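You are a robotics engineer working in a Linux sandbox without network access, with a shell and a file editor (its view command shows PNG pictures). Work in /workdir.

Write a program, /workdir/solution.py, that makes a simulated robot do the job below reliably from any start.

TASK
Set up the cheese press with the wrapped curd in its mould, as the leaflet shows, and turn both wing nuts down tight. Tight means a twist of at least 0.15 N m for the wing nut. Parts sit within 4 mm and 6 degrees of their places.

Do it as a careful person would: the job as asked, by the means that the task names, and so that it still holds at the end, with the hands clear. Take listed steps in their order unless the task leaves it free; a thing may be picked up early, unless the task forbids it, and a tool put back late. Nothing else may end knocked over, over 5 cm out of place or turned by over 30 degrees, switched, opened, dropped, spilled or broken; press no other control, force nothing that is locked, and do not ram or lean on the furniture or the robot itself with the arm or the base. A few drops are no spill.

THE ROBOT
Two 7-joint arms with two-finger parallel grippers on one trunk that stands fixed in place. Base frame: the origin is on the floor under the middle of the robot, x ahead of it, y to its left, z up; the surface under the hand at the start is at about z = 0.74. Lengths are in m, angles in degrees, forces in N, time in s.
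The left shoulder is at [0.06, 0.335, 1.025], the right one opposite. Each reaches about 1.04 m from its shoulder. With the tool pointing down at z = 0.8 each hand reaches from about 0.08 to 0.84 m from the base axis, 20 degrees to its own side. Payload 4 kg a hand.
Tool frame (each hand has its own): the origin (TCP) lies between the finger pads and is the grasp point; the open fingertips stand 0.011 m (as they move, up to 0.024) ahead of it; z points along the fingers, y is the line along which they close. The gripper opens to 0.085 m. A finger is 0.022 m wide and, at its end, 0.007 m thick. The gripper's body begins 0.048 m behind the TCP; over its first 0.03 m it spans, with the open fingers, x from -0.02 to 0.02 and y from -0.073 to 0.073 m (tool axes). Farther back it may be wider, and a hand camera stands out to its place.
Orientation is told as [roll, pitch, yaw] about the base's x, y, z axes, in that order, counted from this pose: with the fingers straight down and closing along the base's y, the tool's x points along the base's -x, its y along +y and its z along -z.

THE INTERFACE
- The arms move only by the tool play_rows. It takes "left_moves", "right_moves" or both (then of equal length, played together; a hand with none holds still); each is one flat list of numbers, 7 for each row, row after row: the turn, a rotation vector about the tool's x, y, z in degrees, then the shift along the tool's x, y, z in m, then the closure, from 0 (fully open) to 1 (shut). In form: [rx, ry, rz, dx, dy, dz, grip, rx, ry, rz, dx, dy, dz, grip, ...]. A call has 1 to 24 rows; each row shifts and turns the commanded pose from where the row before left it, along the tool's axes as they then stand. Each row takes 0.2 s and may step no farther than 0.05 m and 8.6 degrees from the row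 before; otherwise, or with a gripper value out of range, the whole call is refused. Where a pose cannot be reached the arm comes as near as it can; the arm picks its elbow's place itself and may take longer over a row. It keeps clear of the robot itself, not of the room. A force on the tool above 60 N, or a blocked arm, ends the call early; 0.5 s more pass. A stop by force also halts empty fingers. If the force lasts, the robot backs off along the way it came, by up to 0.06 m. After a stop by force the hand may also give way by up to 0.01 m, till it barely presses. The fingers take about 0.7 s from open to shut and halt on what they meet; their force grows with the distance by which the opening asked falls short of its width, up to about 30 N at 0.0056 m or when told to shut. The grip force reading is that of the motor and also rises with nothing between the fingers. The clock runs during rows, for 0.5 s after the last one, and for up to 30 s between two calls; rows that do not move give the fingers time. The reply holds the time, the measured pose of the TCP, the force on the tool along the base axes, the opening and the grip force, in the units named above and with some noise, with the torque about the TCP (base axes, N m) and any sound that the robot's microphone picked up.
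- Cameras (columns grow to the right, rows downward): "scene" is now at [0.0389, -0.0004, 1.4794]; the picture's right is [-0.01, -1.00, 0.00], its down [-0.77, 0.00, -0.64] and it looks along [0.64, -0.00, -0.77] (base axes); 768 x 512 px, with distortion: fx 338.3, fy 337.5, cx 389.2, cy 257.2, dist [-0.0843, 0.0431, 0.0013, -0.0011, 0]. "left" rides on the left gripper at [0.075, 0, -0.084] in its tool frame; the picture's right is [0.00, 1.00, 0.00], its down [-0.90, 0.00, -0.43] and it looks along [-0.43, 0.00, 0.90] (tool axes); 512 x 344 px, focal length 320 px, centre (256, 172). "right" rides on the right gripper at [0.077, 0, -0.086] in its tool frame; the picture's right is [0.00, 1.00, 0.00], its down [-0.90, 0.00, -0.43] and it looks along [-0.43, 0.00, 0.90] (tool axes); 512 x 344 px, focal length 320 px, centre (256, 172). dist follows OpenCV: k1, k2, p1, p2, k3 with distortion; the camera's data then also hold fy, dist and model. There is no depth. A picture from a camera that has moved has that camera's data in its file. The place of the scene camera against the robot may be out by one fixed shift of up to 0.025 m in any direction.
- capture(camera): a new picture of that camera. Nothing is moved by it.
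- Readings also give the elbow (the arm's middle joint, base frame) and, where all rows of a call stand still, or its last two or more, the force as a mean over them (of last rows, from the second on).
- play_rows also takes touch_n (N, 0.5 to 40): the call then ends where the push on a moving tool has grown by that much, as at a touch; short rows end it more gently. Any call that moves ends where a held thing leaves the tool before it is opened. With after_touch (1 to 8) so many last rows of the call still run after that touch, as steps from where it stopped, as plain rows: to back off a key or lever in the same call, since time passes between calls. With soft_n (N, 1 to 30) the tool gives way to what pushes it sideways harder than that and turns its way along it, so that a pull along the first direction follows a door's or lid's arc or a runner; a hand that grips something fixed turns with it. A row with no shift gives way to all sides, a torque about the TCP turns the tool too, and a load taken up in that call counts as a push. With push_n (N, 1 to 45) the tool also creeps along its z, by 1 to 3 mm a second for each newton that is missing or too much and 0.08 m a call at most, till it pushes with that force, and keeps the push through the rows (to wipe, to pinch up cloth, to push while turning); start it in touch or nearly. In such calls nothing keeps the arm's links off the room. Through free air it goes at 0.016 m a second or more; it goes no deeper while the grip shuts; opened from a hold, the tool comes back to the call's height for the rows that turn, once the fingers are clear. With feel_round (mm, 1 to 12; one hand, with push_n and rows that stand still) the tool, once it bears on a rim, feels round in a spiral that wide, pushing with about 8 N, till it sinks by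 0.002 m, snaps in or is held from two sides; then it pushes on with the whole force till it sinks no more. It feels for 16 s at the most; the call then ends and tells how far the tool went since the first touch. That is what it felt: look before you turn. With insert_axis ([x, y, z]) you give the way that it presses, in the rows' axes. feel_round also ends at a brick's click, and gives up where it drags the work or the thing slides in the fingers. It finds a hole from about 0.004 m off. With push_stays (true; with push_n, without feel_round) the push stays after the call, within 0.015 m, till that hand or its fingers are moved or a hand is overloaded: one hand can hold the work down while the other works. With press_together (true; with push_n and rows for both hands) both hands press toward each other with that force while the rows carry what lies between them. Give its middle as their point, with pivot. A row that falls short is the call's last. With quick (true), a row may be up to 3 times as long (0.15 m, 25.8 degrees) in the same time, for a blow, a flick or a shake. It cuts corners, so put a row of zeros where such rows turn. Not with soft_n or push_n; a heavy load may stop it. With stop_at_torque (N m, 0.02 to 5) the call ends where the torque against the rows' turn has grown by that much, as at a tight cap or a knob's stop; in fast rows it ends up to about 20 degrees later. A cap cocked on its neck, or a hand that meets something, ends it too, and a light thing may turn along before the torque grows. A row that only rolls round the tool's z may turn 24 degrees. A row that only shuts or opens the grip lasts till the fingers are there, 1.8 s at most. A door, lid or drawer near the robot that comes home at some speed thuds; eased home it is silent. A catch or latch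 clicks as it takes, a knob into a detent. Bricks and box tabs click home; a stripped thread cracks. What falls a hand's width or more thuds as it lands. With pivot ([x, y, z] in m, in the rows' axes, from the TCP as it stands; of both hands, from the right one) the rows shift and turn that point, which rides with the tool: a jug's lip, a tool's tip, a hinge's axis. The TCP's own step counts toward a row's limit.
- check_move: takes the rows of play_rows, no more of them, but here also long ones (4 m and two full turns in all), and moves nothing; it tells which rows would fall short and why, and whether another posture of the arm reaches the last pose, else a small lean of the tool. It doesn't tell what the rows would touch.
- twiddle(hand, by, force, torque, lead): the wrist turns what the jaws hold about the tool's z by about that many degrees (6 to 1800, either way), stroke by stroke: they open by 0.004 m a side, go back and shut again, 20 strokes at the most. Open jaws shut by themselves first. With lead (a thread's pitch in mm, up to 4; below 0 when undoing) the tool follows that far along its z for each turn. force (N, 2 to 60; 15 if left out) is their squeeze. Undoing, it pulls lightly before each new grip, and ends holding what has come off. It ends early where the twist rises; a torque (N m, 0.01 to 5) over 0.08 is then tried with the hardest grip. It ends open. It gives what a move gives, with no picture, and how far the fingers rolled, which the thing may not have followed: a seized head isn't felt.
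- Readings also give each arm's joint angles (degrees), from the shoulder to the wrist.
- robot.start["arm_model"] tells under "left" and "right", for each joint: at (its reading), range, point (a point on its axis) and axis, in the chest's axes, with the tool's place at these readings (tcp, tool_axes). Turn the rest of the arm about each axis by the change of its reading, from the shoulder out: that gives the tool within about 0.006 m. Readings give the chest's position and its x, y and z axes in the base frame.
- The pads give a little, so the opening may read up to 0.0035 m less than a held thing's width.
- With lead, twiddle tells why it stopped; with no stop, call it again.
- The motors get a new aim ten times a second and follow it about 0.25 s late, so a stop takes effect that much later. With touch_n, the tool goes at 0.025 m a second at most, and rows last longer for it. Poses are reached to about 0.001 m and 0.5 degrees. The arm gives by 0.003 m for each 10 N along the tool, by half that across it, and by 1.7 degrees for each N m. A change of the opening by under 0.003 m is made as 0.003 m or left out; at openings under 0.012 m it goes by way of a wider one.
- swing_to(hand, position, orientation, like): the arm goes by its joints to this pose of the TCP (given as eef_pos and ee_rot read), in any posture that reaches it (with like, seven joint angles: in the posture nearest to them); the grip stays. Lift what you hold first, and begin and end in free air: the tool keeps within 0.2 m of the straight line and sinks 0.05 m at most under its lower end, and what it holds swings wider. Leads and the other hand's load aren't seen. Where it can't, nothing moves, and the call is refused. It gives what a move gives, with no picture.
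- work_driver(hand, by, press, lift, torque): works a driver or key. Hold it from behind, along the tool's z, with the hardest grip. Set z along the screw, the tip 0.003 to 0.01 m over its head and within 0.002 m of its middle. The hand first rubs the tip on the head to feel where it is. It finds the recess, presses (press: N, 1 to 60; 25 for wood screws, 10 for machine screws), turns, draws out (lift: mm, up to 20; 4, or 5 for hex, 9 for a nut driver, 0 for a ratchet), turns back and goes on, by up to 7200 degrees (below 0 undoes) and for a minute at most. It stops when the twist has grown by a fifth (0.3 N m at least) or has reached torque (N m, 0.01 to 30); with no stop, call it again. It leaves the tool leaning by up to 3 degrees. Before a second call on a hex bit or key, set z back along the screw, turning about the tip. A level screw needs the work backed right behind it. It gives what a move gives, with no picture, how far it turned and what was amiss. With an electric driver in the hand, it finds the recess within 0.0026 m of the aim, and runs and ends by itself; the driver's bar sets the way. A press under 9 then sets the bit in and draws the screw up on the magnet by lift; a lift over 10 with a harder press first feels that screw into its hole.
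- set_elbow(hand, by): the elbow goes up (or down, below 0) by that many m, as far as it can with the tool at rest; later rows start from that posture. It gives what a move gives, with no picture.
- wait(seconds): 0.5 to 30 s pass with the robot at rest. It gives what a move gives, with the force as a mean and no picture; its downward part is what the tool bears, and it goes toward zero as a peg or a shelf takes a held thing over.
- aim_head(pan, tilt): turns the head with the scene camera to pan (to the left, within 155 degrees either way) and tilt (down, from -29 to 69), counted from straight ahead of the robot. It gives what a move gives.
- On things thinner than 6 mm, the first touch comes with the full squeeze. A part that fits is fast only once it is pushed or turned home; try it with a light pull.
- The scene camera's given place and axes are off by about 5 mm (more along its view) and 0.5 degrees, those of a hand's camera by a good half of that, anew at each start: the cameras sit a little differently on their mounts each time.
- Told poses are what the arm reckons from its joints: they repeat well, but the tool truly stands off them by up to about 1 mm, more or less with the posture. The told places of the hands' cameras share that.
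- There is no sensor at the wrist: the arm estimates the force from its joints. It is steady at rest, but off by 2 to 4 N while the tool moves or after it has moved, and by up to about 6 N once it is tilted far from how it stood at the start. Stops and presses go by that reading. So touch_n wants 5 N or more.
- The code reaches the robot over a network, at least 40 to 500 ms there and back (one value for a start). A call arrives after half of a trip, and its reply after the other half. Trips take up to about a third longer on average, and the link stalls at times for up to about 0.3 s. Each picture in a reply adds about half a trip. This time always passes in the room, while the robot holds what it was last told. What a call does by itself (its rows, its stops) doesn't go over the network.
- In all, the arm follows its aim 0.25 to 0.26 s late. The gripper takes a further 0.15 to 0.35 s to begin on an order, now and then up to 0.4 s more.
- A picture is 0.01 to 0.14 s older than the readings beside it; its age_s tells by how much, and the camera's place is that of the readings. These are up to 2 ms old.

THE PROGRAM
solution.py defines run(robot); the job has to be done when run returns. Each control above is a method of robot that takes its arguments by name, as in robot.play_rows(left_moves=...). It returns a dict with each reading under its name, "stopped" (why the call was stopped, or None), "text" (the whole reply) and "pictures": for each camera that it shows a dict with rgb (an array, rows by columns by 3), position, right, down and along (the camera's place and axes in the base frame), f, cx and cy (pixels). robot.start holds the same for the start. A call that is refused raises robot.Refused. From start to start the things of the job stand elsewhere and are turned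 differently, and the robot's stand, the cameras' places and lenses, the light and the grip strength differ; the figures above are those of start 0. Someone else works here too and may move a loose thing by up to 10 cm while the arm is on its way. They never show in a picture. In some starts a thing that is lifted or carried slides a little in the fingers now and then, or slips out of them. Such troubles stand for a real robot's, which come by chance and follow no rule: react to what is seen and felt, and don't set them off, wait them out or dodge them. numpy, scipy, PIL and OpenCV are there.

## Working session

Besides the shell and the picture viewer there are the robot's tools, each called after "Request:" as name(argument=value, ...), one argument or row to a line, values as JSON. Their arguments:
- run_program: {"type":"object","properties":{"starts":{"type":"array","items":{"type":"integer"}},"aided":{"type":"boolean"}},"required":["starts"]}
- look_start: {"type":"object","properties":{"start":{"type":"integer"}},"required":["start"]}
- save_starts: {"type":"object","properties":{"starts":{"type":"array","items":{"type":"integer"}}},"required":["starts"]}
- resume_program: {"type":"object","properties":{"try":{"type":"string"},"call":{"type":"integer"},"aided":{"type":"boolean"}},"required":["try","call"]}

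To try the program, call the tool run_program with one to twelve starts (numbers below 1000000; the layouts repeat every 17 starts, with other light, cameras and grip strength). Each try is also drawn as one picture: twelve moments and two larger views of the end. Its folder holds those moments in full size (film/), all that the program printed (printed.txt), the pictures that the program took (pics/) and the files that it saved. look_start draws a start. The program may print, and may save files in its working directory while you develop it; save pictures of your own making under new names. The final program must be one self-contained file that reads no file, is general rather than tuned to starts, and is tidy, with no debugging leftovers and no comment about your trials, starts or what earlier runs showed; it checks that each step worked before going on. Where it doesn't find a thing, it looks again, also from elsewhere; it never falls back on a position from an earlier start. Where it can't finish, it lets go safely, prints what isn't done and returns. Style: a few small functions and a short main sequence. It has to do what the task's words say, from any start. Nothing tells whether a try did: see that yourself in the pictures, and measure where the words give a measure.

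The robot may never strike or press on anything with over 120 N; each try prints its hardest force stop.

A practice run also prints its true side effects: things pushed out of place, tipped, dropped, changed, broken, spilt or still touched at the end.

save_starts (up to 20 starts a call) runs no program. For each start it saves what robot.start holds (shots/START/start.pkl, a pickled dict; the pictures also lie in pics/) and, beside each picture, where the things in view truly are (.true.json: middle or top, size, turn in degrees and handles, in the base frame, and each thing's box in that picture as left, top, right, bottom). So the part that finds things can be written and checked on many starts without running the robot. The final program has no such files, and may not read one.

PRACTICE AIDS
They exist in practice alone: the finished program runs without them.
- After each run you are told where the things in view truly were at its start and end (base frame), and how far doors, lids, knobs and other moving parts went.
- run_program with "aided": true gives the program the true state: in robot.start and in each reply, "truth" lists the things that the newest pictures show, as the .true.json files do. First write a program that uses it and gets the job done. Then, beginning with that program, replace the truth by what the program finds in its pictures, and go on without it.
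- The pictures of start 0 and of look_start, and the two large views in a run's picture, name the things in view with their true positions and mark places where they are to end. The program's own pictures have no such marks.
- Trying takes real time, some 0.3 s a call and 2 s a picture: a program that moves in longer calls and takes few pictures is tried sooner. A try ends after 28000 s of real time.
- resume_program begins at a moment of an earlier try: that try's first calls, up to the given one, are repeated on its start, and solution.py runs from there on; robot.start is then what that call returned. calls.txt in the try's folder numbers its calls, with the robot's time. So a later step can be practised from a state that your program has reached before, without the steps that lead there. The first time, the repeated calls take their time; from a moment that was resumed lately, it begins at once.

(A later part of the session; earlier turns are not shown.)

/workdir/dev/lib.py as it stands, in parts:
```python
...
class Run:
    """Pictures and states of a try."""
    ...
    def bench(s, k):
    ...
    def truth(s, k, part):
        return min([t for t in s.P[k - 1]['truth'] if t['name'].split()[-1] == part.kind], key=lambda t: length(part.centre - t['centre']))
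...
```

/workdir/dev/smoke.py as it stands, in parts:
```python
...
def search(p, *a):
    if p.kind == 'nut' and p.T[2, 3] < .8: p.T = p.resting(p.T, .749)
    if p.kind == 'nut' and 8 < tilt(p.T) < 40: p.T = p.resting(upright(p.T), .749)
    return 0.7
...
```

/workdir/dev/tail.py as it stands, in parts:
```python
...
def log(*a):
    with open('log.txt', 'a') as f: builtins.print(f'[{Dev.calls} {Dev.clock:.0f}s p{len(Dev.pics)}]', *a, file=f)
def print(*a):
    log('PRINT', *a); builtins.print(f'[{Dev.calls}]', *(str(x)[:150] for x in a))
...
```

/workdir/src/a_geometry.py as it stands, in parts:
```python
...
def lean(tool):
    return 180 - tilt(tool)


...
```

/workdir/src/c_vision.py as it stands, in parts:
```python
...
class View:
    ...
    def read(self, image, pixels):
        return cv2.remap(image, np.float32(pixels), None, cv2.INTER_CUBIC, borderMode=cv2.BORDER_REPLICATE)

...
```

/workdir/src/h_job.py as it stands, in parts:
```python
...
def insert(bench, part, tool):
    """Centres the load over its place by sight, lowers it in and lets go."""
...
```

```bash
cd /workdir && cat > dev/t33.py <<'EOF'
import sys; sys.path.insert(0,'dev')
from lib import *
for name in sys.argv[2:]:
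    name=os.path.basename(name); r=Run(name); idx=int(sys.argv[1])
    ks=[k for k,e in enumerate(r.P,1) if e['load']==idx]
    if not ks: continue
    k=ks[-1]; b=r.bench(k); d=b.parts[idx]; e=r.P[k-1]
    try:
        t0,b0=r.truth(k,d),r.truth(k,b.base); t1=r.truth(k+2,d); b1=r.truth(k+2,b.base)
    except Exception as ex: print(name,ex); continue
    R=e['T'][:3,:3]; rad=np.sign((np.array(t0['centre'])-e['T'][:3,3])@R[:,1]) if idx==1 else 1
    f=lambda a,c:np.round((1000*(np.subtract(a['centre'],c['centre']))*[1,1,0])@R*[1,rad,1],1)[:2]
    print(name[-2:],e['arm'],'before',f(t0,b0),'tilt',t0['tilt'],'after',f(t1,b1),'base moved',f(b1,b0), 'lean',round(lean(e['T']),1))
EOF
export OMP_NUM_THREADS=1; python dev/t33.py 1 runs/024_* runs/023_*; grep -B3 -A3 "seated True.* dish" runs/024_start42/log.txt | head -3 | cut -c1-200;  awk '/put_on dish/{f=1} /put_on mould/{exit} f' runs/024_start42/log.txt | tail -12 | cut -c1-220
```

```text
34 left before [-0.9 -1.1] tilt 1 after [-1.  -0.1] base moved [ 0. -0.] lean 0.3
39 left before [-1.  -0.2] tilt 0 after [0.8 1.1] base moved [ 0. -0.] lean 0.4
40 left before [ 0.1 -1. ] tilt 1 after [ 0.1 -1. ] base moved [0. 0.] lean 0.1
41 left before [-1.   0.3] tilt 0 after [0. 0.] base moved [0. 0.] lean 0.4
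42 left before [-0.6 -2.1] tilt 0 after [-0.6 -2.1] base moved [0. 0.] lean 0.7
43 left before [-1.   0.1] tilt 0 after [-0.1 -1. ] base moved [0. 0.] lean 0.5
45 left before [-1. -1.] tilt 0 after [ 0.1 -2. ] base moved [ 0. -0.] lean 0.2
46 left before [-1.1  1.9] tilt 1 after [0. 0.] base moved [0. 0.] lean 0.4
47 left before [0. 0.] tilt 0 after [ 0.1 -1. ] base moved [0. 0.] lean 0.3
48 left before [ 0.5 -2.2] tilt 1 after [-0.2 -1. ] base moved [0. 0.] lean 0.7
49 left before [ 1.1 -0.9] tilt 1 after [ 1.1 -0.9] base moved [ 0. -0.] lean 0.6
50 left before [-1.  -0.1] tilt 1 after [ 0.1 -1. ] base moved [0. 0.] lean 0.1
18 left before [-0.2 -1. ] tilt 0 after [ 0.8 -1.1] base moved [ 0. -0.] lean 0.9
19 left before [ 1. -1.] tilt 1 after [1. 1.] base moved [0. 0.] lean 1.3
20 left before [ 1.1 -0.9] tilt 0 after [ 1.1 -0.9] base moved [0. 0.] lean 0.3
21 left before [0. 0.] tilt 1 after [1.  0.1] base moved [0. 0.] lean 0.7
22 left before [ 0.9 -1.1] tilt 1 after [ 0.9 -1.1] base moved [0. 0.] lean 1.7
24 left before [-0.3 -0.9] tilt 1 after [-1.3 -0.6] base moved [0. 0.] lean 0.5
25 left before [1.  0.1] tilt 3 after [0. 0.] base moved [0. 0.] lean 2.6
27 left before [0. 0.] tilt 0 after [ 0.1 -1. ] base moved [0. 0.] lean 0.7
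30 left before [-0. -1.] tilt 1 after [-0. -1.] base moved [0. 0.] lean 0.9
31 left before [ 0.8 -1.2] tilt 1 after [ 0.8 -1.2] base moved [0. 0.] lean 1.2
32 left before [-1.  -0.3] tilt 1 after [ 0.3 -1. ] base moved [ 0. -0.] lean 1.2
33 left before [-0. -2.] tilt 1 after [-0. -2.] base moved [ 0. -0.] lean 3.0
[161 252s p28] jaw 0.0200 width 0.0200 gf 0.1
[179 276s p32]   fit 0.75 n1 v4 base [0.3244 0.0724 0.7408] tilt 0.0 yaw -80.3 ERR [-0.6  1.4  1. ] foot 0.8 true tilt 0 yaw -80.0
[179 276s p32]   fit 0.78 n1 v4 base [0.3244 0.0724 0.7403] tilt 0.0 yaw -80.3 ERR [-0.6  1.4  0.5] foot 0.3 true tilt 0 yaw -80.0 lens left [ 1.7 -2.7 -2.3] [-0.14 -0.18  0.02]
[141 227s p25] jaw 0.0000 width 0.0045 gf 30.5
[145 231s p26]   hold 0.75 dish [0.6358 0.2774 0.7633] tilt 0.4 yaw 0.0 ERR [-1.3  0.4  0.3] foot 0.9 true tilt 1 yaw -168.0 [ 0.7 51.7 31.7] [-142.5  109.4   -0.1] w 0.0045 gf 29.9
[151 239s p27]   hold 0.81 dish [0.3256 0.071  0.7873] tilt 0.5 yaw -5.4 ERR [-0.5  1.   0.3] foot 0.9 true tilt 1 yaw -173.0 [ 0.7 51.6 31.9] [-142.4  109.3    0. ] w 0.0045 gf 30.7
[151 239s p27]   fit 0.62 n1 v1 base [0.3272 0.0726 0.7407] tilt 0.0 yaw -80.2 ERR [2.2 1.6 0.9] foot 0.7 true tilt 0 yaw -80.0
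[156 244s p28]   hold 0.81 dish [0.3267 0.073  0.7811] tilt 0.1 yaw -4.9 ERR [-0.3  1.   0.1] foot 1.1 true tilt 0 yaw -173.0 [ 0.7 51.6 31.9] [-142.3  109.2    0.2] w 0.0045 gf 30.1
[156 244s p28]   fit 0.60 n1 v1 base [0.3275 0.0729 0.7407] tilt 0.0 yaw -80.1 ERR [2.5 1.9 0.9] foot 0.7 true tilt 0 yaw -80.0
[160 250s p28]     play_rows stopped in row 6 (left hand): touch
[160 250s p28] lower ends 1.6 above; z 0.7975 F [-1.7  1.5  0.8] q [ 25.  36. -17. 113.  17.  34.  27.]
[161 252s p28] jaw 0.0200 width 0.0200 gf 0.1
[179 276s p32]   fit 0.75 n1 v4 base [0.3244 0.0724 0.7408] tilt 0.0 yaw -80.3 ERR [-0.6  1.4  1. ] foot 0.8 true tilt 0 yaw -80.0
[179 276s p32]   fit 0.78 n1 v4 base [0.3244 0.0724 0.7403] tilt 0.0 yaw -80.3 ERR [-0.6  1.4  0.5] foot 0.3 true tilt 0 yaw -80.0 lens left [ 1.7 -2.7 -2.3] [-0.14 -0.18  0.02]
[179 276s p32] seated True [-0.3  2.6 26.8] dish [0.327  0.0731 0.7671] tilt 0.0 yaw -5.5 ERR [-0.   1.1  1.1] foot 1.1 true tilt 0 yaw -173.0
```

```bash
cd /workdir && cat > dev/follow.py <<'EOF'
import re,sys,collections,numpy as np
S=collections.defaultdict(list)
E=lambda l: np.array([float(x) for x in re.search(r'ERR \[([^\]]*)\]',l)[1].split()][:2])
for d in sys.argv[1:]:
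    L=open(d+'/log.txt').read().split('\n'); four=None
    for i,l in enumerate(L):
        if 'v4 base' in l and 'lens' in l: four=E(l)
        if '  hold' in l and 'ERR' in l and 'v1 base' in L[i+1] and 'hold' not in L[i+2]:
            k=l.split('hold')[1].split()[1]; h=E(l); one=E(L[i+1])
            S[k].append([*(h-four),*(h-one),*(h-(one+four)/2),*(one-four)])
for k,a in S.items():
    a=np.array(a); n=np.hypot(a[:,0::2],a[:,1::2])
    print(k,len(a),'rms four/one/mid/diff',np.round(np.sqrt((n**2).mean(0)),2),'max',np.round(n.max(0),1),'mean',np.round(a.mean(0),1))
EOF
python dev/follow.py runs/024_*
```

```text
dish 12 rms four/one/mid/diff [0.96 1.27 0.94 1.24] max [1.4 2.9 1.4 3.3] mean [ 0.2  0.1 -0.3 -0.4 -0.1 -0.1  0.4  0.5]
mould 12 rms four/one/mid/diff [1.02 1.   0.98 0.46] max [1.9 2.3 2.1 0.8] mean [ 0.3 -0.1  0.4 -0.1  0.3 -0.1 -0.1 -0. ]
curd 12 rms four/one/mid/diff [2.95 2.96 2.95 0.34] max [5.8 6.3 6.  0.6] mean [ 0.  -1.5  0.1 -1.5  0.1 -1.5 -0.1 -0. ]
follower 12 rms four/one/mid/diff [0.91 0.77 0.83 0.3 ] max [1.7 1.4 1.6 0.6] mean [ 0.2 -0.1  0.1 -0.1  0.1 -0.1  0.1 -0. ]
block 13 rms four/one/mid/diff [0.87 0.81 0.82 0.31] max [1.4 1.3 1.2 0.5] mean [ 0.1 -0.2  0.  -0.1  0.1 -0.1  0.1 -0. ]
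bar 12 rms four/one/mid/diff [0.8  0.77 0.77 0.29] max [1.1 1.  1.  0.5] mean [-0.  -0.2  0.1 -0.2  0.  -0.2 -0.1  0. ]
nut 24 rms four/one/mid/diff [1.06 0.92 0.98 0.37] max [2.3 1.7 2.  0.6] mean [ 0.1 -0.2  0.1 -0.1  0.1 -0.2 -0.  -0.1]
```

```bash
cd /workdir && for d in runs/024_*; do echo "$d"; grep -E "hold .* curd" $d/log.txt | sed -E 's/.*hold ([0-9.]+) curd \[[^]]*\] tilt ([0-9.]+) yaw [-0-9.]+ ERR (\[[^]]*\]) foot ([-0-9.]+) true tilt ([0-9]+) yaw [-0-9.]+ (\[[^]]*\]).* w (.*)/   q\1 tilt \2 (\5) err \3 foot \4 hold \6 w \7/'; done | head -60; awk '/put_on curd/{f=1} /put_on follower/{f=0} f&&/lower ends/' runs/024_*/log.txt | cut -c1-90 | awk 'NR%2==0'
```

```text
runs/024_start34
   q0.56 tilt 1.4 (0) err [-2.7 -2.2 -2.8] foot -3.4 hold [-5.   0.2 50.7] w 0.0452 gf 1.4
   q0.61 tilt 0.6 (0) err [-1.6 -1.7 -1.4] foot -1.6 hold [-3.1 -0.1 48.7] w 0.0461 gf 1.2
   q0.55 tilt 0.6 (0) err [-2.2 -1.5 -2.2] foot -2.4 hold [-2.9 -0.1 48.6] w 0.0461 gf 0.5
   q0.56 tilt 0.2 (1) err [-1.6 -2.6 -2. ] foot -1.0 hold [-3.  -0.1 48.4] w 0.0456 gf 1.3
runs/024_start39
   q0.49 tilt 1.2 (0) err [ 0.2  2.3 -1. ] foot -1.5 hold [-2.1  0.2 48.4] w 0.0455 gf 1.2
   q0.51 tilt 1.0 (1) err [-2.1  1.1 -0.6] foot -1.0 hold [-1.8  0.2 48.4] w 0.0455 gf 0.7
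   q0.51 tilt 0.2 (1) err [-1.3  1.4 -0.7] foot -0.7 hold [-2.  -0.1 48.4] w 0.0455 gf 0.9
runs/024_start40
   q0.54 tilt 0.7 (0) err [-1.7 -1.  -2. ] foot -2.3 hold [-3.  -0.1 49.4] w 0.0459 gf 0.9
   q0.53 tilt 1.1 (0) err [ 0.7 -0.1 -1.3] foot -0.7 hold [-2.4 -0.1 51.9] w 0.0456 gf 1.3
   q0.52 tilt 0.4 (1) err [ 0.6 -0.7 -1.3] foot -0.4 hold [-2.5 -0.2 52.2] w 0.0456 gf 0.9
runs/024_start41
   q0.55 tilt 1.0 (0) err [-0.2 -2.2 -1. ] foot -1.4 hold [-1.4  0.  49.5] w 0.045 gf 1.2
   q0.52 tilt 1.0 (0) err [-1.9 -0.8 -1. ] foot -1.4 hold [-1.3  0.1 49.1] w 0.045 gf 1.5
   q0.53 tilt 0.0 (1) err [-1.4 -1.  -1.3] foot -0.3 hold [-1.4  0.1 49.1] w 0.045 gf 1.0
runs/024_start42
   q0.61 tilt 0.9 (0) err [-3.3 -0.3 -2.8] foot -3.1 hold [-2.1 -0.1 49.7] w 0.0455 gf 0.3
   q0.56 tilt 0.7 (0) err [-0.8 -2.3 -3.2] foot -3.5 hold [-2.3 -0.  49.8] w 0.0455 gf 0.5
   q0.59 tilt 0.4 (1) err [-1.1 -2.6 -3.2] foot -3.3 hold [-2.6  0.1 49.8] w 0.0455 gf 0.9
runs/024_start43
   q0.53 tilt 1.0 (0) err [-0.  -2.4 -1.4] foot -1.8 hold [-3.3  0.  48.1] w 0.046 gf 1.5
   q0.53 tilt 1.0 (0) err [-1.8  0.7 -1.7] foot -1.1 hold [-3.7  0.1 47.7] w 0.046 gf 1.4
   q0.56 tilt 0.8 (1) err [-2.1 -0.  -1.6] foot -0.9 hold [-3.9 -0.1 48. ] w 0.046 gf 1.4
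runs/024_start45
   q0.48 tilt 0.8 (0) err [ 0.1 -1.8 -1.6] foot -1.8 hold [-2.7  0.1 49.6] w 0.0456 gf 1.6
   q0.47 tilt 0.8 (0) err [-0.  -2.2 -2.1] foot -2.3 hold [-2.6 -0.1 49.5] w 0.0456 gf 1.8
   q0.48 tilt 0.4 (1) err [-0.1 -2.5 -2. ] foot -1.1 hold [-2.8 -0.2 49.6] w 0.0456 gf 1.6
runs/024_start46
   q0.53 tilt 17.5 (18) err [ 0.2 -2.7 -3.2] foot -0.5 hold [ 3.8 -0.2 49.5] w 0.0452 gf 1.5
   q0.46 tilt 1.4 (1) err [ 3.1  1.  -2.2] foot -2.7 hold [ 4.   0.  49.8] w 0.0452 gf 1.5
   q0.48 tilt 2.2 (0) err [ 2.3  1.4 -1.5] foot -2.2 hold [ 4.3 -0.2 49. ] w 0.0452 gf 1.6
runs/024_start47
   q0.53 tilt 23.6 (24) err [ 0.7 -2.  -3. ] foot 0.3 hold [ 3.8  0.2 48.8] w 0.0448 gf 0.9
   q0.50 tilt 2.1 (1) err [ 2.  -5.3 -3.2] foot -3.9 hold [ 1.6 -0.1 50.4] w 0.0448 gf 2.1
   q0.49 tilt 0.1 (2) err [ 2.2 -5.1 -3.2] foot -2.3 hold [ 1.4 -0.  50.7] w 0.0448 gf 1.9
runs/024_start48
   q0.59 tilt 0.6 (0) err [ 2.4 -2.3 -1. ] foot -1.2 hold [-2.9  0.2 49.4] w 0.046 gf 1.4
   q0.53 tilt 1.0 (1) err [ 1.2 -1.9 -2.1] foot -1.5 hold [-2.8 -0.  49.6] w 0.046 gf 1.2
   q0.56 tilt 0.0 (1) err [ 1.  -2.4 -1.4] foot -1.4 hold [-2.9  0.2 49.6] w 0.046 gf 1.0
runs/024_start49
   q0.61 tilt 0.8 (0) err [-1.8 -1.3 -1.6] foot -1.9 hold [-2.7  0.  49.7] w 0.046 gf 1.3
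   q0.58 tilt 0.3 (1) err [-2.2 -0.3 -0.9] foot -1.0 hold [-2.4  0.  49.5] w 0.046 gf 1.1
   q0.58 tilt 0.4 (1) err [-2.1  0.3 -0.9] foot -1.1 hold [-2.5  0.  49.5] w 0.046 gf 0.9
runs/024_start50
   q0.48 tilt 0.5 (0) err [-1.9  2.4 -3.5] foot -3.7 hold [-2.1 -0.  47.8] w 0.0456 gf 0.8
   q0.50 tilt 0.9 (0) err [ 0.4 -1.9 -2.6] foot -3.0 hold [-2.2 -0.4 47.5] w 0.0456 gf 1.0
   q0.49 tilt 0.3 (1) err [ 1.3 -1.7 -2.4] foot -1.5 hold [-2.2 -0.4 47.3] w 0.0456 gf 1.8
[448 634s p81] lower ends 3.1 above; z 0.7954 F [-2.3  0.1  5.3] q [ 10.  53. -18.  73.  1
[591 807s p108] lower ends 0.2 above; z 0.8649 F [ 0.3  0.7 -0.9] q [ 25.  38. -43. 101.  
[451 639s p81] lower ends 0.5 above; z 0.8656 F [-0.1  1.6 -0.1] q [ -6.  18. -37. 130.  1
[307 440s p54] lower ends 0.2 above; z 0.8691 F [ 0.6 -0.7  1.2] q [ 22.  40. -48.  99.  3
[328 517s p58] lower ends -1.5 above; z 0.8649 F [-1.5  1.  -1.4] q [ 53.  30.  -6. 103.  
[310 471s p54] lower ends -0.2 above; z 0.8651 F [-0.9 -1.4  0.9] q [ 38.  38. -29.  95.  
[325 462s p58] lower ends -0.2 above; z 0.8638 F [0.6 1.2 1.3] q [ 38.  32. -22. 103.  16.
[329 430s p58] lower ends -0.7 above; z 0.8649 F [-1.2  0.1 -1.2] q [ 19.  43. -45.  94.  
[304 382s p54] lower ends -0.4 above; z 0.8654 F [ 0.3 -0.3  0.8] q [ 26.  38. -47. 106.  
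[308 402s p54] lower ends 1.3 above; z 0.8677 F [-0.8 -0.5  2.4] q [ 48.  52. -27.  65.  3
[364 482s p68] lower ends -0.8 above; z 0.8655 F [ 0.7  0.1 -2.7] q [ 19.  46. -49.  90.  
[322 418s p58] lower ends -0.2 above; z 0.8661 F [-0.1 -0.7  0.7] q [ 32.  38. -24.  91.  
[318 460s p54] lower ends -0.5 above; z 0.8614 F [-1.5  1.3 -0.7] q [ 17.  46. -51.  93.  
```

```bash
cd /workdir && ls && wc -l src/* dev/* && cat src/a_geometry.py src/b_parts.py
```

```text
__pycache__
data
dev
mk.sh
pics
runs
shots
solution.py
src
src_ctx3
src_ctx6
start0
   266 src/a_geometry.py
    81 src/b_parts.py
   144 src/c_vision.py
   112 src/d_search.py
   163 src/e_arm.py
   201 src/f_bench.py
    90 src/g_plan.py
   263 src/h_job.py
   122 dev/base.py
    15 dev/c1.py
    27 dev/e1.py
    23 dev/e10.py
    41 dev/e11.py
    28 dev/e12.py
    35 dev/e13.py
    41 dev/e2.py
    31 dev/e3.py
    49 dev/e4.py
    43 dev/e5.py
    27 dev/e6.py
    20 dev/e7.py
    22 dev/e8.py
    24 dev/e9.py
    29 dev/exp1.py
    13 dev/follow.py
    14 dev/geo.py
    15 dev/holds.py
   106 dev/lib.py
    16 dev/mont.py
    20 dev/ref.py
    56 dev/smoke.py
    16 dev/stand.py
    18 dev/stats.py
    11 dev/sub.py
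    10 dev/t1.py
    21 dev/t10.py
    26 dev/t11.py
    37 dev/t12.py
    30 dev/t13.py
    31 dev/t14.py
    16 dev/t15.py
    15 dev/t16.py
    22 dev/t17.py
    12 dev/t18.py
    12 dev/t19.py
    18 dev/t2.py
    11 dev/t20.py
    21 dev/t21.py
     7 dev/t22.py
    14 dev/t23.py
    13 dev/t24.py
    14 dev/t25.py
     9 dev/t26.py
     9 dev/t27.py
    10 dev/t28.py
     9 dev/t29.py
    15 dev/t3.py
    18 dev/t30.py
    24 dev/t31.py
    26 dev/t32.py
    13 dev/t33.py
    12 dev/t4.py
    19 dev/t5.py
    33 dev/t6.py
    13 dev/t7.py
    33 dev/t8.py
    20 dev/t9.py
    97 dev/tail.py
    14 dev/tight.py
    13 dev/tz.py
  2899 total
"""Sets up the cheese press and turns both wing nuts down tight.

The parts are modelled as solids whose edges are fitted to the hand cameras' pictures. The press base is
first set down near the robot, where both hands can work from straight above; the parts then go on in the
leaflet's order. Lengths are in metres, angles in degrees.
"""
import contextlib
import copy
import functools
import itertools

import cv2
import numpy as np
from scipy.spatial.transform import Rotation

MM = 0.001
X, Y, Z = np.eye(3)
SIDES = (-1, 1)
DOWN = np.diag([-1.0, 1.0, -1.0])
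OPEN = 85 * MM


class Trouble(Exception):
    """A step did not work."""


# ---------------------------------------------------------------- poses (4 x 4 matrices)

def length(v):
    return np.sqrt(np.einsum('...i,...i', v, v))


def unit(v):
    return v / (length(v)[..., None] + 1e-12)


def pose(position=(0, 0, 0), axes=np.eye(3)):
    T = np.eye(4)
    T[:3, :3], T[:3, 3] = axes, position
    return T


def turn(vector):
    return pose(axes=Rotation.from_rotvec(np.asarray(vector, float), degrees=True).as_matrix())


def turn_of(T):
    return Rotation.from_matrix(T[:3, :3]).as_rotvec(degrees=True)


def inverse(T):
    return np.linalg.inv(T)


def apply(T, points):
    return np.asarray(points) @ T[:3, :3].T + T[:3, 3]


def moved(T, shift=(0, 0, 0), spin=(0, 0, 0)):
    """T shifted, and turned about its own origin, along the base's axes."""
    return pose(T[:3, 3] + shift, turn(spin)[:3, :3] @ T[:3, :3])


def swing_between(a, b):
    """The smallest rotation vector that takes direction a to direction b."""
    axis = np.cross(a, b)
    return unit(axis + 1e-9 * X) * np.degrees(np.arctan2(length(axis), a @ b))


def tilt(T):
    return length(swing_between(T[:3, 2], Z))


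def lean(tool):
    return 180 - tilt(tool)


def raised(T, z):
    return moved(T, max(z - T[2, 3], 0) * Z)


def heading(v):
    return np.degrees(np.arctan2(v[1], v[0]))


def wrap(angle, period=360):
    return (angle + period / 2) % period - period / 2


def upright(T):
    return moved(T, spin=swing_between(T[:3, 2], Z))


def plumb(tool):
    return moved(tool, spin=swing_between(tool[:3, 2], -Z))


def spun_like(goal, T, period):
    """The goal, turned about its own axis by whole periods to come nearest to T."""
    angle = heading((inverse(goal) @ T)[:2, 0])
    return goal @ turn((angle - wrap(angle, period)) * Z)


def hand_down(position, yaw, pitch=0):
    """A tool pose that points down; its camera is on the robot's side at yaw 0 and leads the pitch."""
    return pose(position) @ turn(yaw * Z) @ pose(axes=DOWN) @ turn(pitch * Y)


# ---------------------------------------------------------------- solids

def line(a, b, step):
    """Points along a line, each with its direction."""
    n = int(length(b - a) / step) + 1
    return np.hstack([a + np.outer((np.arange(n) + 0.5) / n, b - a), np.tile(unit(b - a), (n, 1))])


class Tube:
    """An upright tube, sized in millimetres; without height it is a mere ring."""

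    def __init__(self, inner, outer, low, high, x=0, y=0):
        self.inner, self.outer, self.low, self.high = MM * np.array([inner, outer, low, high], float)
        self.axis = MM * np.array([x, y, 0.0])

    @functools.cache
    def rings(self, step):
        found = []
        for radius, z in itertools.product({self.inner, self.outer} - {0}, {self.low, self.high}):
            a = np.linspace(0, 2 * np.pi, int(2 * np.pi * radius / step) + 4, endpoint=False)
            out = np.stack([np.cos(a), np.sin(a), 0 * a], 1)
            found.append(np.hstack([self.axis + radius * out + z * Z, np.cross(Z, out)]))
        return np.vstack(found)

    def edges(self, step, eye):
        found, sight = [self.rings(step)], (eye - self.axis)[:2]
        if self.high > self.low and length(sight) > self.outer:
            for side in (-1, 1):
                a = np.arctan2(sight[1], sight[0]) + side * np.arccos(self.outer / length(sight))
                foot = self.axis + self.outer * np.array([np.cos(a), np.sin(a), 0])
                found.append(line(foot + self.low * Z, foot + self.high * Z, step))
        return np.vstack(found)

    def distance(self, points):
        r, z = length((points - self.axis)[:, :2]), points[:, 2]
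        across = np.maximum(r - self.outer, self.inner - r if self.inner else -1)
        along = np.maximum(z - self.high, self.low - z)
        return np.minimum(np.maximum(across, along), 0) + np.hypot(np.maximum(across, 0), np.maximum(along, 0))

    def hides(self, points, eye, skin):
        p, d = points - self.axis, eye - points + 1e-9
        a, b = (d[:, :2] ** 2).sum(1), (p * d)[:, :2].sum(1)
        root = np.sqrt(np.maximum(b * b - a * ((p[:, :2] ** 2).sum(1) - (self.outer - skin) ** 2), 0))
        faces = np.sort((np.array([[self.low + skin], [self.high - skin]]) - p[:, 2]) / d[:, 2], 0)
        enter = np.maximum(np.maximum((-b - root) / a, faces[0]), 0)
        leave = np.minimum(np.minimum((-b + root) / a, faces[1]), 1)
        widest = np.maximum(*(length((p + t[:, None] * d)[:, :2]) for t in (enter, leave)))
        return (enter < leave) & (widest > self.inner + skin) & (self.high > self.low)


class Prism:
    """A convex outline drawn out along a vector, sized in millimetres."""

    def __init__(self, outline, depth):
        near, depth = MM * np.array(outline, float), MM * np.array(depth, float)
        after = np.roll(near, 1, 0)
        self.lines = [*zip(near, after), *zip(near + depth, after + depth), *zip(near, near + depth)]
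        normals = unit(np.vstack([np.cross(after - near, depth), depth, depth]))
        anchors = np.vstack([near, near[0], near[0] + depth])
        self.normals = normals * np.sign(((anchors - near.mean(0) - depth / 2) * normals).sum(1))[:, None]
        self.offsets, self.wires = (self.normals * anchors).sum(1), {}

    def edges(self, step, eye):
        if step not in self.wires:
            self.wires[step] = np.vstack([line(a, b, step) for a, b in self.lines])
        return self.wires[step]

    def distance(self, points):
        return (points @ self.normals.T - self.offsets).max(1)

    def hides(self, points, eye, skin):
        rate = (eye - points) @ self.normals.T + 1e-12
        t = (self.offsets - skin - points @ self.normals.T) / rate
        return np.where(rate < 0, t, 0).max(1).clip(0) < np.where(rate > 0, t, 1).min(1).clip(max=1)


def box(x0, x1, y0, y1, z0, z1):
    return Prism([(x0, y0, z0), (x1, y0, z0), (x1, y1, z0), (x0, y1, z0)], (0, 0, z1 - z0))


class Body:
    """Solids at a pose."""

    def __init__(self, solids, step=2, T=np.eye(4)):
        self.solids, self.step, self.T = solids, step * MM, T
        self.wire = np.vstack([s.edges(2 * self.step, eye)[:, :3] for s in solids for eye in (X, Y)])
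        self.middle = (self.wire.min(0) + self.wire.max(0)) / 2
        self.radius = length(self.wire - self.middle).max()

    @property
    def centre(self):
        return apply(self.T, self.middle)

    def points(self):
        return apply(self.T, self.wire)

    def at(self, T):
        twin = copy.copy(self)
        twin.T = T
        return twin

    def resting(self, T, floor):
        """The pose T, lowered or lifted till the body stands on the floor."""
        return moved(T, (floor - apply(T, self.wire)[:, 2].min()) * Z)

    def distance(self, points):
        local = apply(inverse(self.T), points)
        return np.min([s.distance(local) for s in self.solids], 0)

    def gap(self, other):
        apart = length(self.centre - other.centre) - self.radius - other.radius
        if apart > 0.03:
            return apart
        return min(self.distance(other.points()).min(), other.distance(self.points()).min())

    def edges(self, eye):
        """Points and directions of all edges and of the outlines that an eye sees of the round sides."""
        found = np.vstack([s.edges(self.step, apply(inverse(self.T), eye)) for s in self.solids])
        return apply(self.T, found[:, :3]), found[:, 3:] @ self.T[:3, :3].T

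    def hides(self, points, eye, skin):
        hidden = np.zeros(len(points), bool)
        sight = self.centre - eye
        near = sight @ sight - (unit(points - eye) @ sight) ** 2 < (self.radius + 0.003) ** 2
        if near.any():
            back = inverse(self.T)
            local, eye = apply(back, points[near]), apply(back, eye)
            hidden[near] = np.any([s.hides(local, eye, skin) for s in self.solids], 0)
        return hidden


def fingertip(opening):
    """How far the fingertips stand ahead of the TCP."""
    return np.sqrt(0.0575 ** 2 - (opening / 2 - 0.0055) ** 2) - 0.033


def pads(opening):
    half, tip = opening / 2 / MM, fingertip(opening) / MM - 0.8
    outline = [(11, 37.3), (11, 3.7), (8.5, 0), (-8.5, 0), (-11, 3.7), (-11, 37.3)]
    return [Prism([(x, s * half, tip - z) for x, z in outline], (0, s * 6.4, 0)) for s in SIDES]


def links(opening):
    half, tip = opening / 2 / MM, fingertip(opening) / MM
    finger = [(half + 8, tip - 4), (half + 14, tip - 10), (half + 22, tip - 38), (half + 8, tip - 38)]
    knuckle = [(half + 9, tip - 40), (half + 27, tip - 40), (max(half + 31, 62), -60), (62, -95), (8, -95)]
    return [Prism([(-x, s * y, z) for y, z in outline], (2 * x, 0, 0))
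            for s in SIDES for outline, x in ((finger, 7.5), (knuckle, 19))]


@functools.cache
def gripper(opening):
    """The fingers with the palm, the wrist and the camera."""
    rest = [Tube(0, 40, -140, -63), Tube(0, 50, -340, -140), box(30, 100, -28, 28, -130, -70),
            box(30, 85, -50, 50, -200, -135)]
    return Body(pads(opening) + links(opening) + rest, 3)


# ---------------------------------------------------------------- the parts, each with its origin under its foot

ROD_X = 78 * MM
WING = [(6.4, 2), (17.7, 8.2), (19.4, 20.7), (14.1, 22.4), (7.1, 14.5)]
SOLIDS = {
    'board': [box(-310, 310, -130, 130, 0, 9), *(box(s * 55, s * 67, -111, -59, 9, 19) for s in SIDES)],
    'base': [box(-104.4, 104.4, -64.2, 64.2, 3, 26), *(Tube(0, 3.5, 26, 164.4, s * 78) for s in SIDES),
             *(Tube(0, 1.9, 26, 34, s * 41.5, t * 41.5) for s in SIDES for t in SIDES),
             *(Tube(0, 1, 0, 3, s * 85, t * 45) for s in SIDES for t in SIDES)],
    'bar': [box(-97.8, 97.8, -15.8, 15.8, 0, 18), *(Tube(0, 4.9, 18, 18, s * 78) for s in SIDES)],
    'dish': [Tube(0, 51, 0, 3.7), Tube(50.1, 54, 1.2, 18), Tube(0, 49.8, 4, 4), Tube(0, 25, 4, 4), Tube(0, 23, 3, 10)],
    'mould': [Tube(26, 29.5, 0, 66)],
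    'block': [Tube(8.8, 19.8, 0, 34)],
    'curd': [Tube(0, 21, 0, 40), Tube(0, 24.1, 2.2, 35)],
    'follower': [Tube(0, 22, 0, 2), Tube(0, 25, 2, 14), Tube(0, 7.6, 14, 38), Tube(0, 6.3, 38, 40.3)],
    'nut': [Tube(5.2, 9, 0, 16), *(Prism([(s * x, -2.25, z) for x, z in WING], (0, 4.5, 0)) for s in SIDES)],
}
ROUND = ('dish', 'mould', 'block', 'curd', 'follower')

# Log red / green and log green / blue against the table's wood, and their spreads.
HUES = {
    'board': [(-0.06, -0.05), (0.06, 0.12)], 'base': [(0.11, 0.05), (0.08, 0.25)],
    'bar': [(0.08, 0), (0.1, 0.3)], 'dish': [(-0.18, -0.24), (0.08, 0.1)],
    'mould': [(-0.19, -0.26), (0.08, 0.1)], 'block': [(-0.6, -0.05), (0.2, 0.2)],
    'curd': [(-0.15, -0.1), (0.06, 0.09)], 'follower': [(-0.04, 0.02), (0.06, 0.1)],
    'nut': [(0.08, 1.4), (0.15, 0.6)],
}

# The tilts at which a loose part can come to rest, the likeliest first.
RESTS = {'board': [0], 'base': [0], 'bar': [0], 'dish': [0, 12, 180], 'mould': [0, 18, 90], 'block': [0, 18, 90],
         'curd': [0, 18, 90], 'follower': [0, 18, 90, 125], 'nut': [90, 0, 135, 180, 45]}

# The height of a part's foot over the base's: seated, where it is let go, and where it begins to enter its place.
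HEIGHTS = {'dish': (26, 26, 34), 'mould': (30, 30, 44), 'curd': (36, 78, 96), 'follower': (76, 76, 96),
           'block': (90, 90, 116), 'bar': (124, 124, 164), 'nut': (142, 149, 164)}


class Grip:
    """A way to hold a part: where the pads sit, the part's width there and the openings to use, in millimetres.

    A low grip is made from straight above, with the fingertips on the surface that the part lies on."""

    def __init__(self, point, yaws, width, wide, squeeze, loose, roll=0, spins=range(0, 360, 15), low=False):
        self.width, self.wide, self.squeeze, self.loose = MM * np.array([width, wide, squeeze, loose])
        self.frames = [hand_down(MM * np.array(point), yaw) @ turn(roll * X) for yaw in yaws]
        self.spins, self.low = [turn(spin * Z) for spin in spins], low

    def tools(self, T):
        """Yields sets of tool poses that hold a part at T alike, each with a cost for how little of the pads bears."""
        pitches = sorted(range(-180, 180, 45 if self.low else 15), key=abs)
        for frame, pitch, short in itertools.product(self.frames, pitches, [0] if self.low else [0, 3, 6]):
            tools = [T @ spin @ frame @ turn(pitch * Y) for spin in self.spins]
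            back = pose(((8 - short) * MM - fingertip(self.width)) * Z)
            yield 4 * short, [(plumb(tool) if self.low else tool) @ back for tool in tools if lean(tool) < 40]


# The first grip puts a part in its place; any of them will do to shift it or stand it up.
HALF_TURNS = (0, 180)
GRIPS = {
    'base': [Grip((78, 0, 130), (90, -90), width=8, wide=40, squeeze=0, loose=30, spins=HALF_TURNS)],
    'bar': [Grip((-17, 0, 10), [0], width=32, wide=52, squeeze=0, loose=45, spins=HALF_TURNS)],
    'dish': [Grip((52, 0, 14), (90, -90), width=4, wide=20, squeeze=0, loose=20)],
    'mould': [Grip((0, 0, 49), [0], width=59, wide=80, squeeze=54, loose=70)],
    'block': [Grip((0, 0, 24), [0], width=39.5, wide=62, squeeze=34, loose=50)],
    'curd': [Grip((0, 0, 31), [0], width=46, wide=72, squeeze=45.5, loose=56)],
    'follower': [Grip((0, 0, 32), [0], width=16, wide=40, squeeze=0, loose=24)],
    'nut': [Grip((0, 0, 12), [0], width=18, wide=30, squeeze=0, loose=30, spins=HALF_TURNS),
            Grip((0, 0, 20.5), [90], width=38.5, wide=48, squeeze=30, loose=54, spins=HALF_TURNS, low=True),
            Grip((0, 0, 9.5), (0, 180), width=19, wide=34, squeeze=0, loose=34, roll=90, spins=HALF_TURNS)],
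}


class Part(Body):
    """A part, with the turn after which it looks the same and the least match that counts as seeing it."""

    def __init__(self, kind, offset=0):
        super().__init__(SOLIDS[kind], {'board': 6, 'base': 3, 'nut': 1}.get(kind, 2))
        self.kind, self.offset, self.period = kind, offset, 1 if kind in ROUND else 180
        self.seen = 0.22 if kind == 'curd' else 0.35
```

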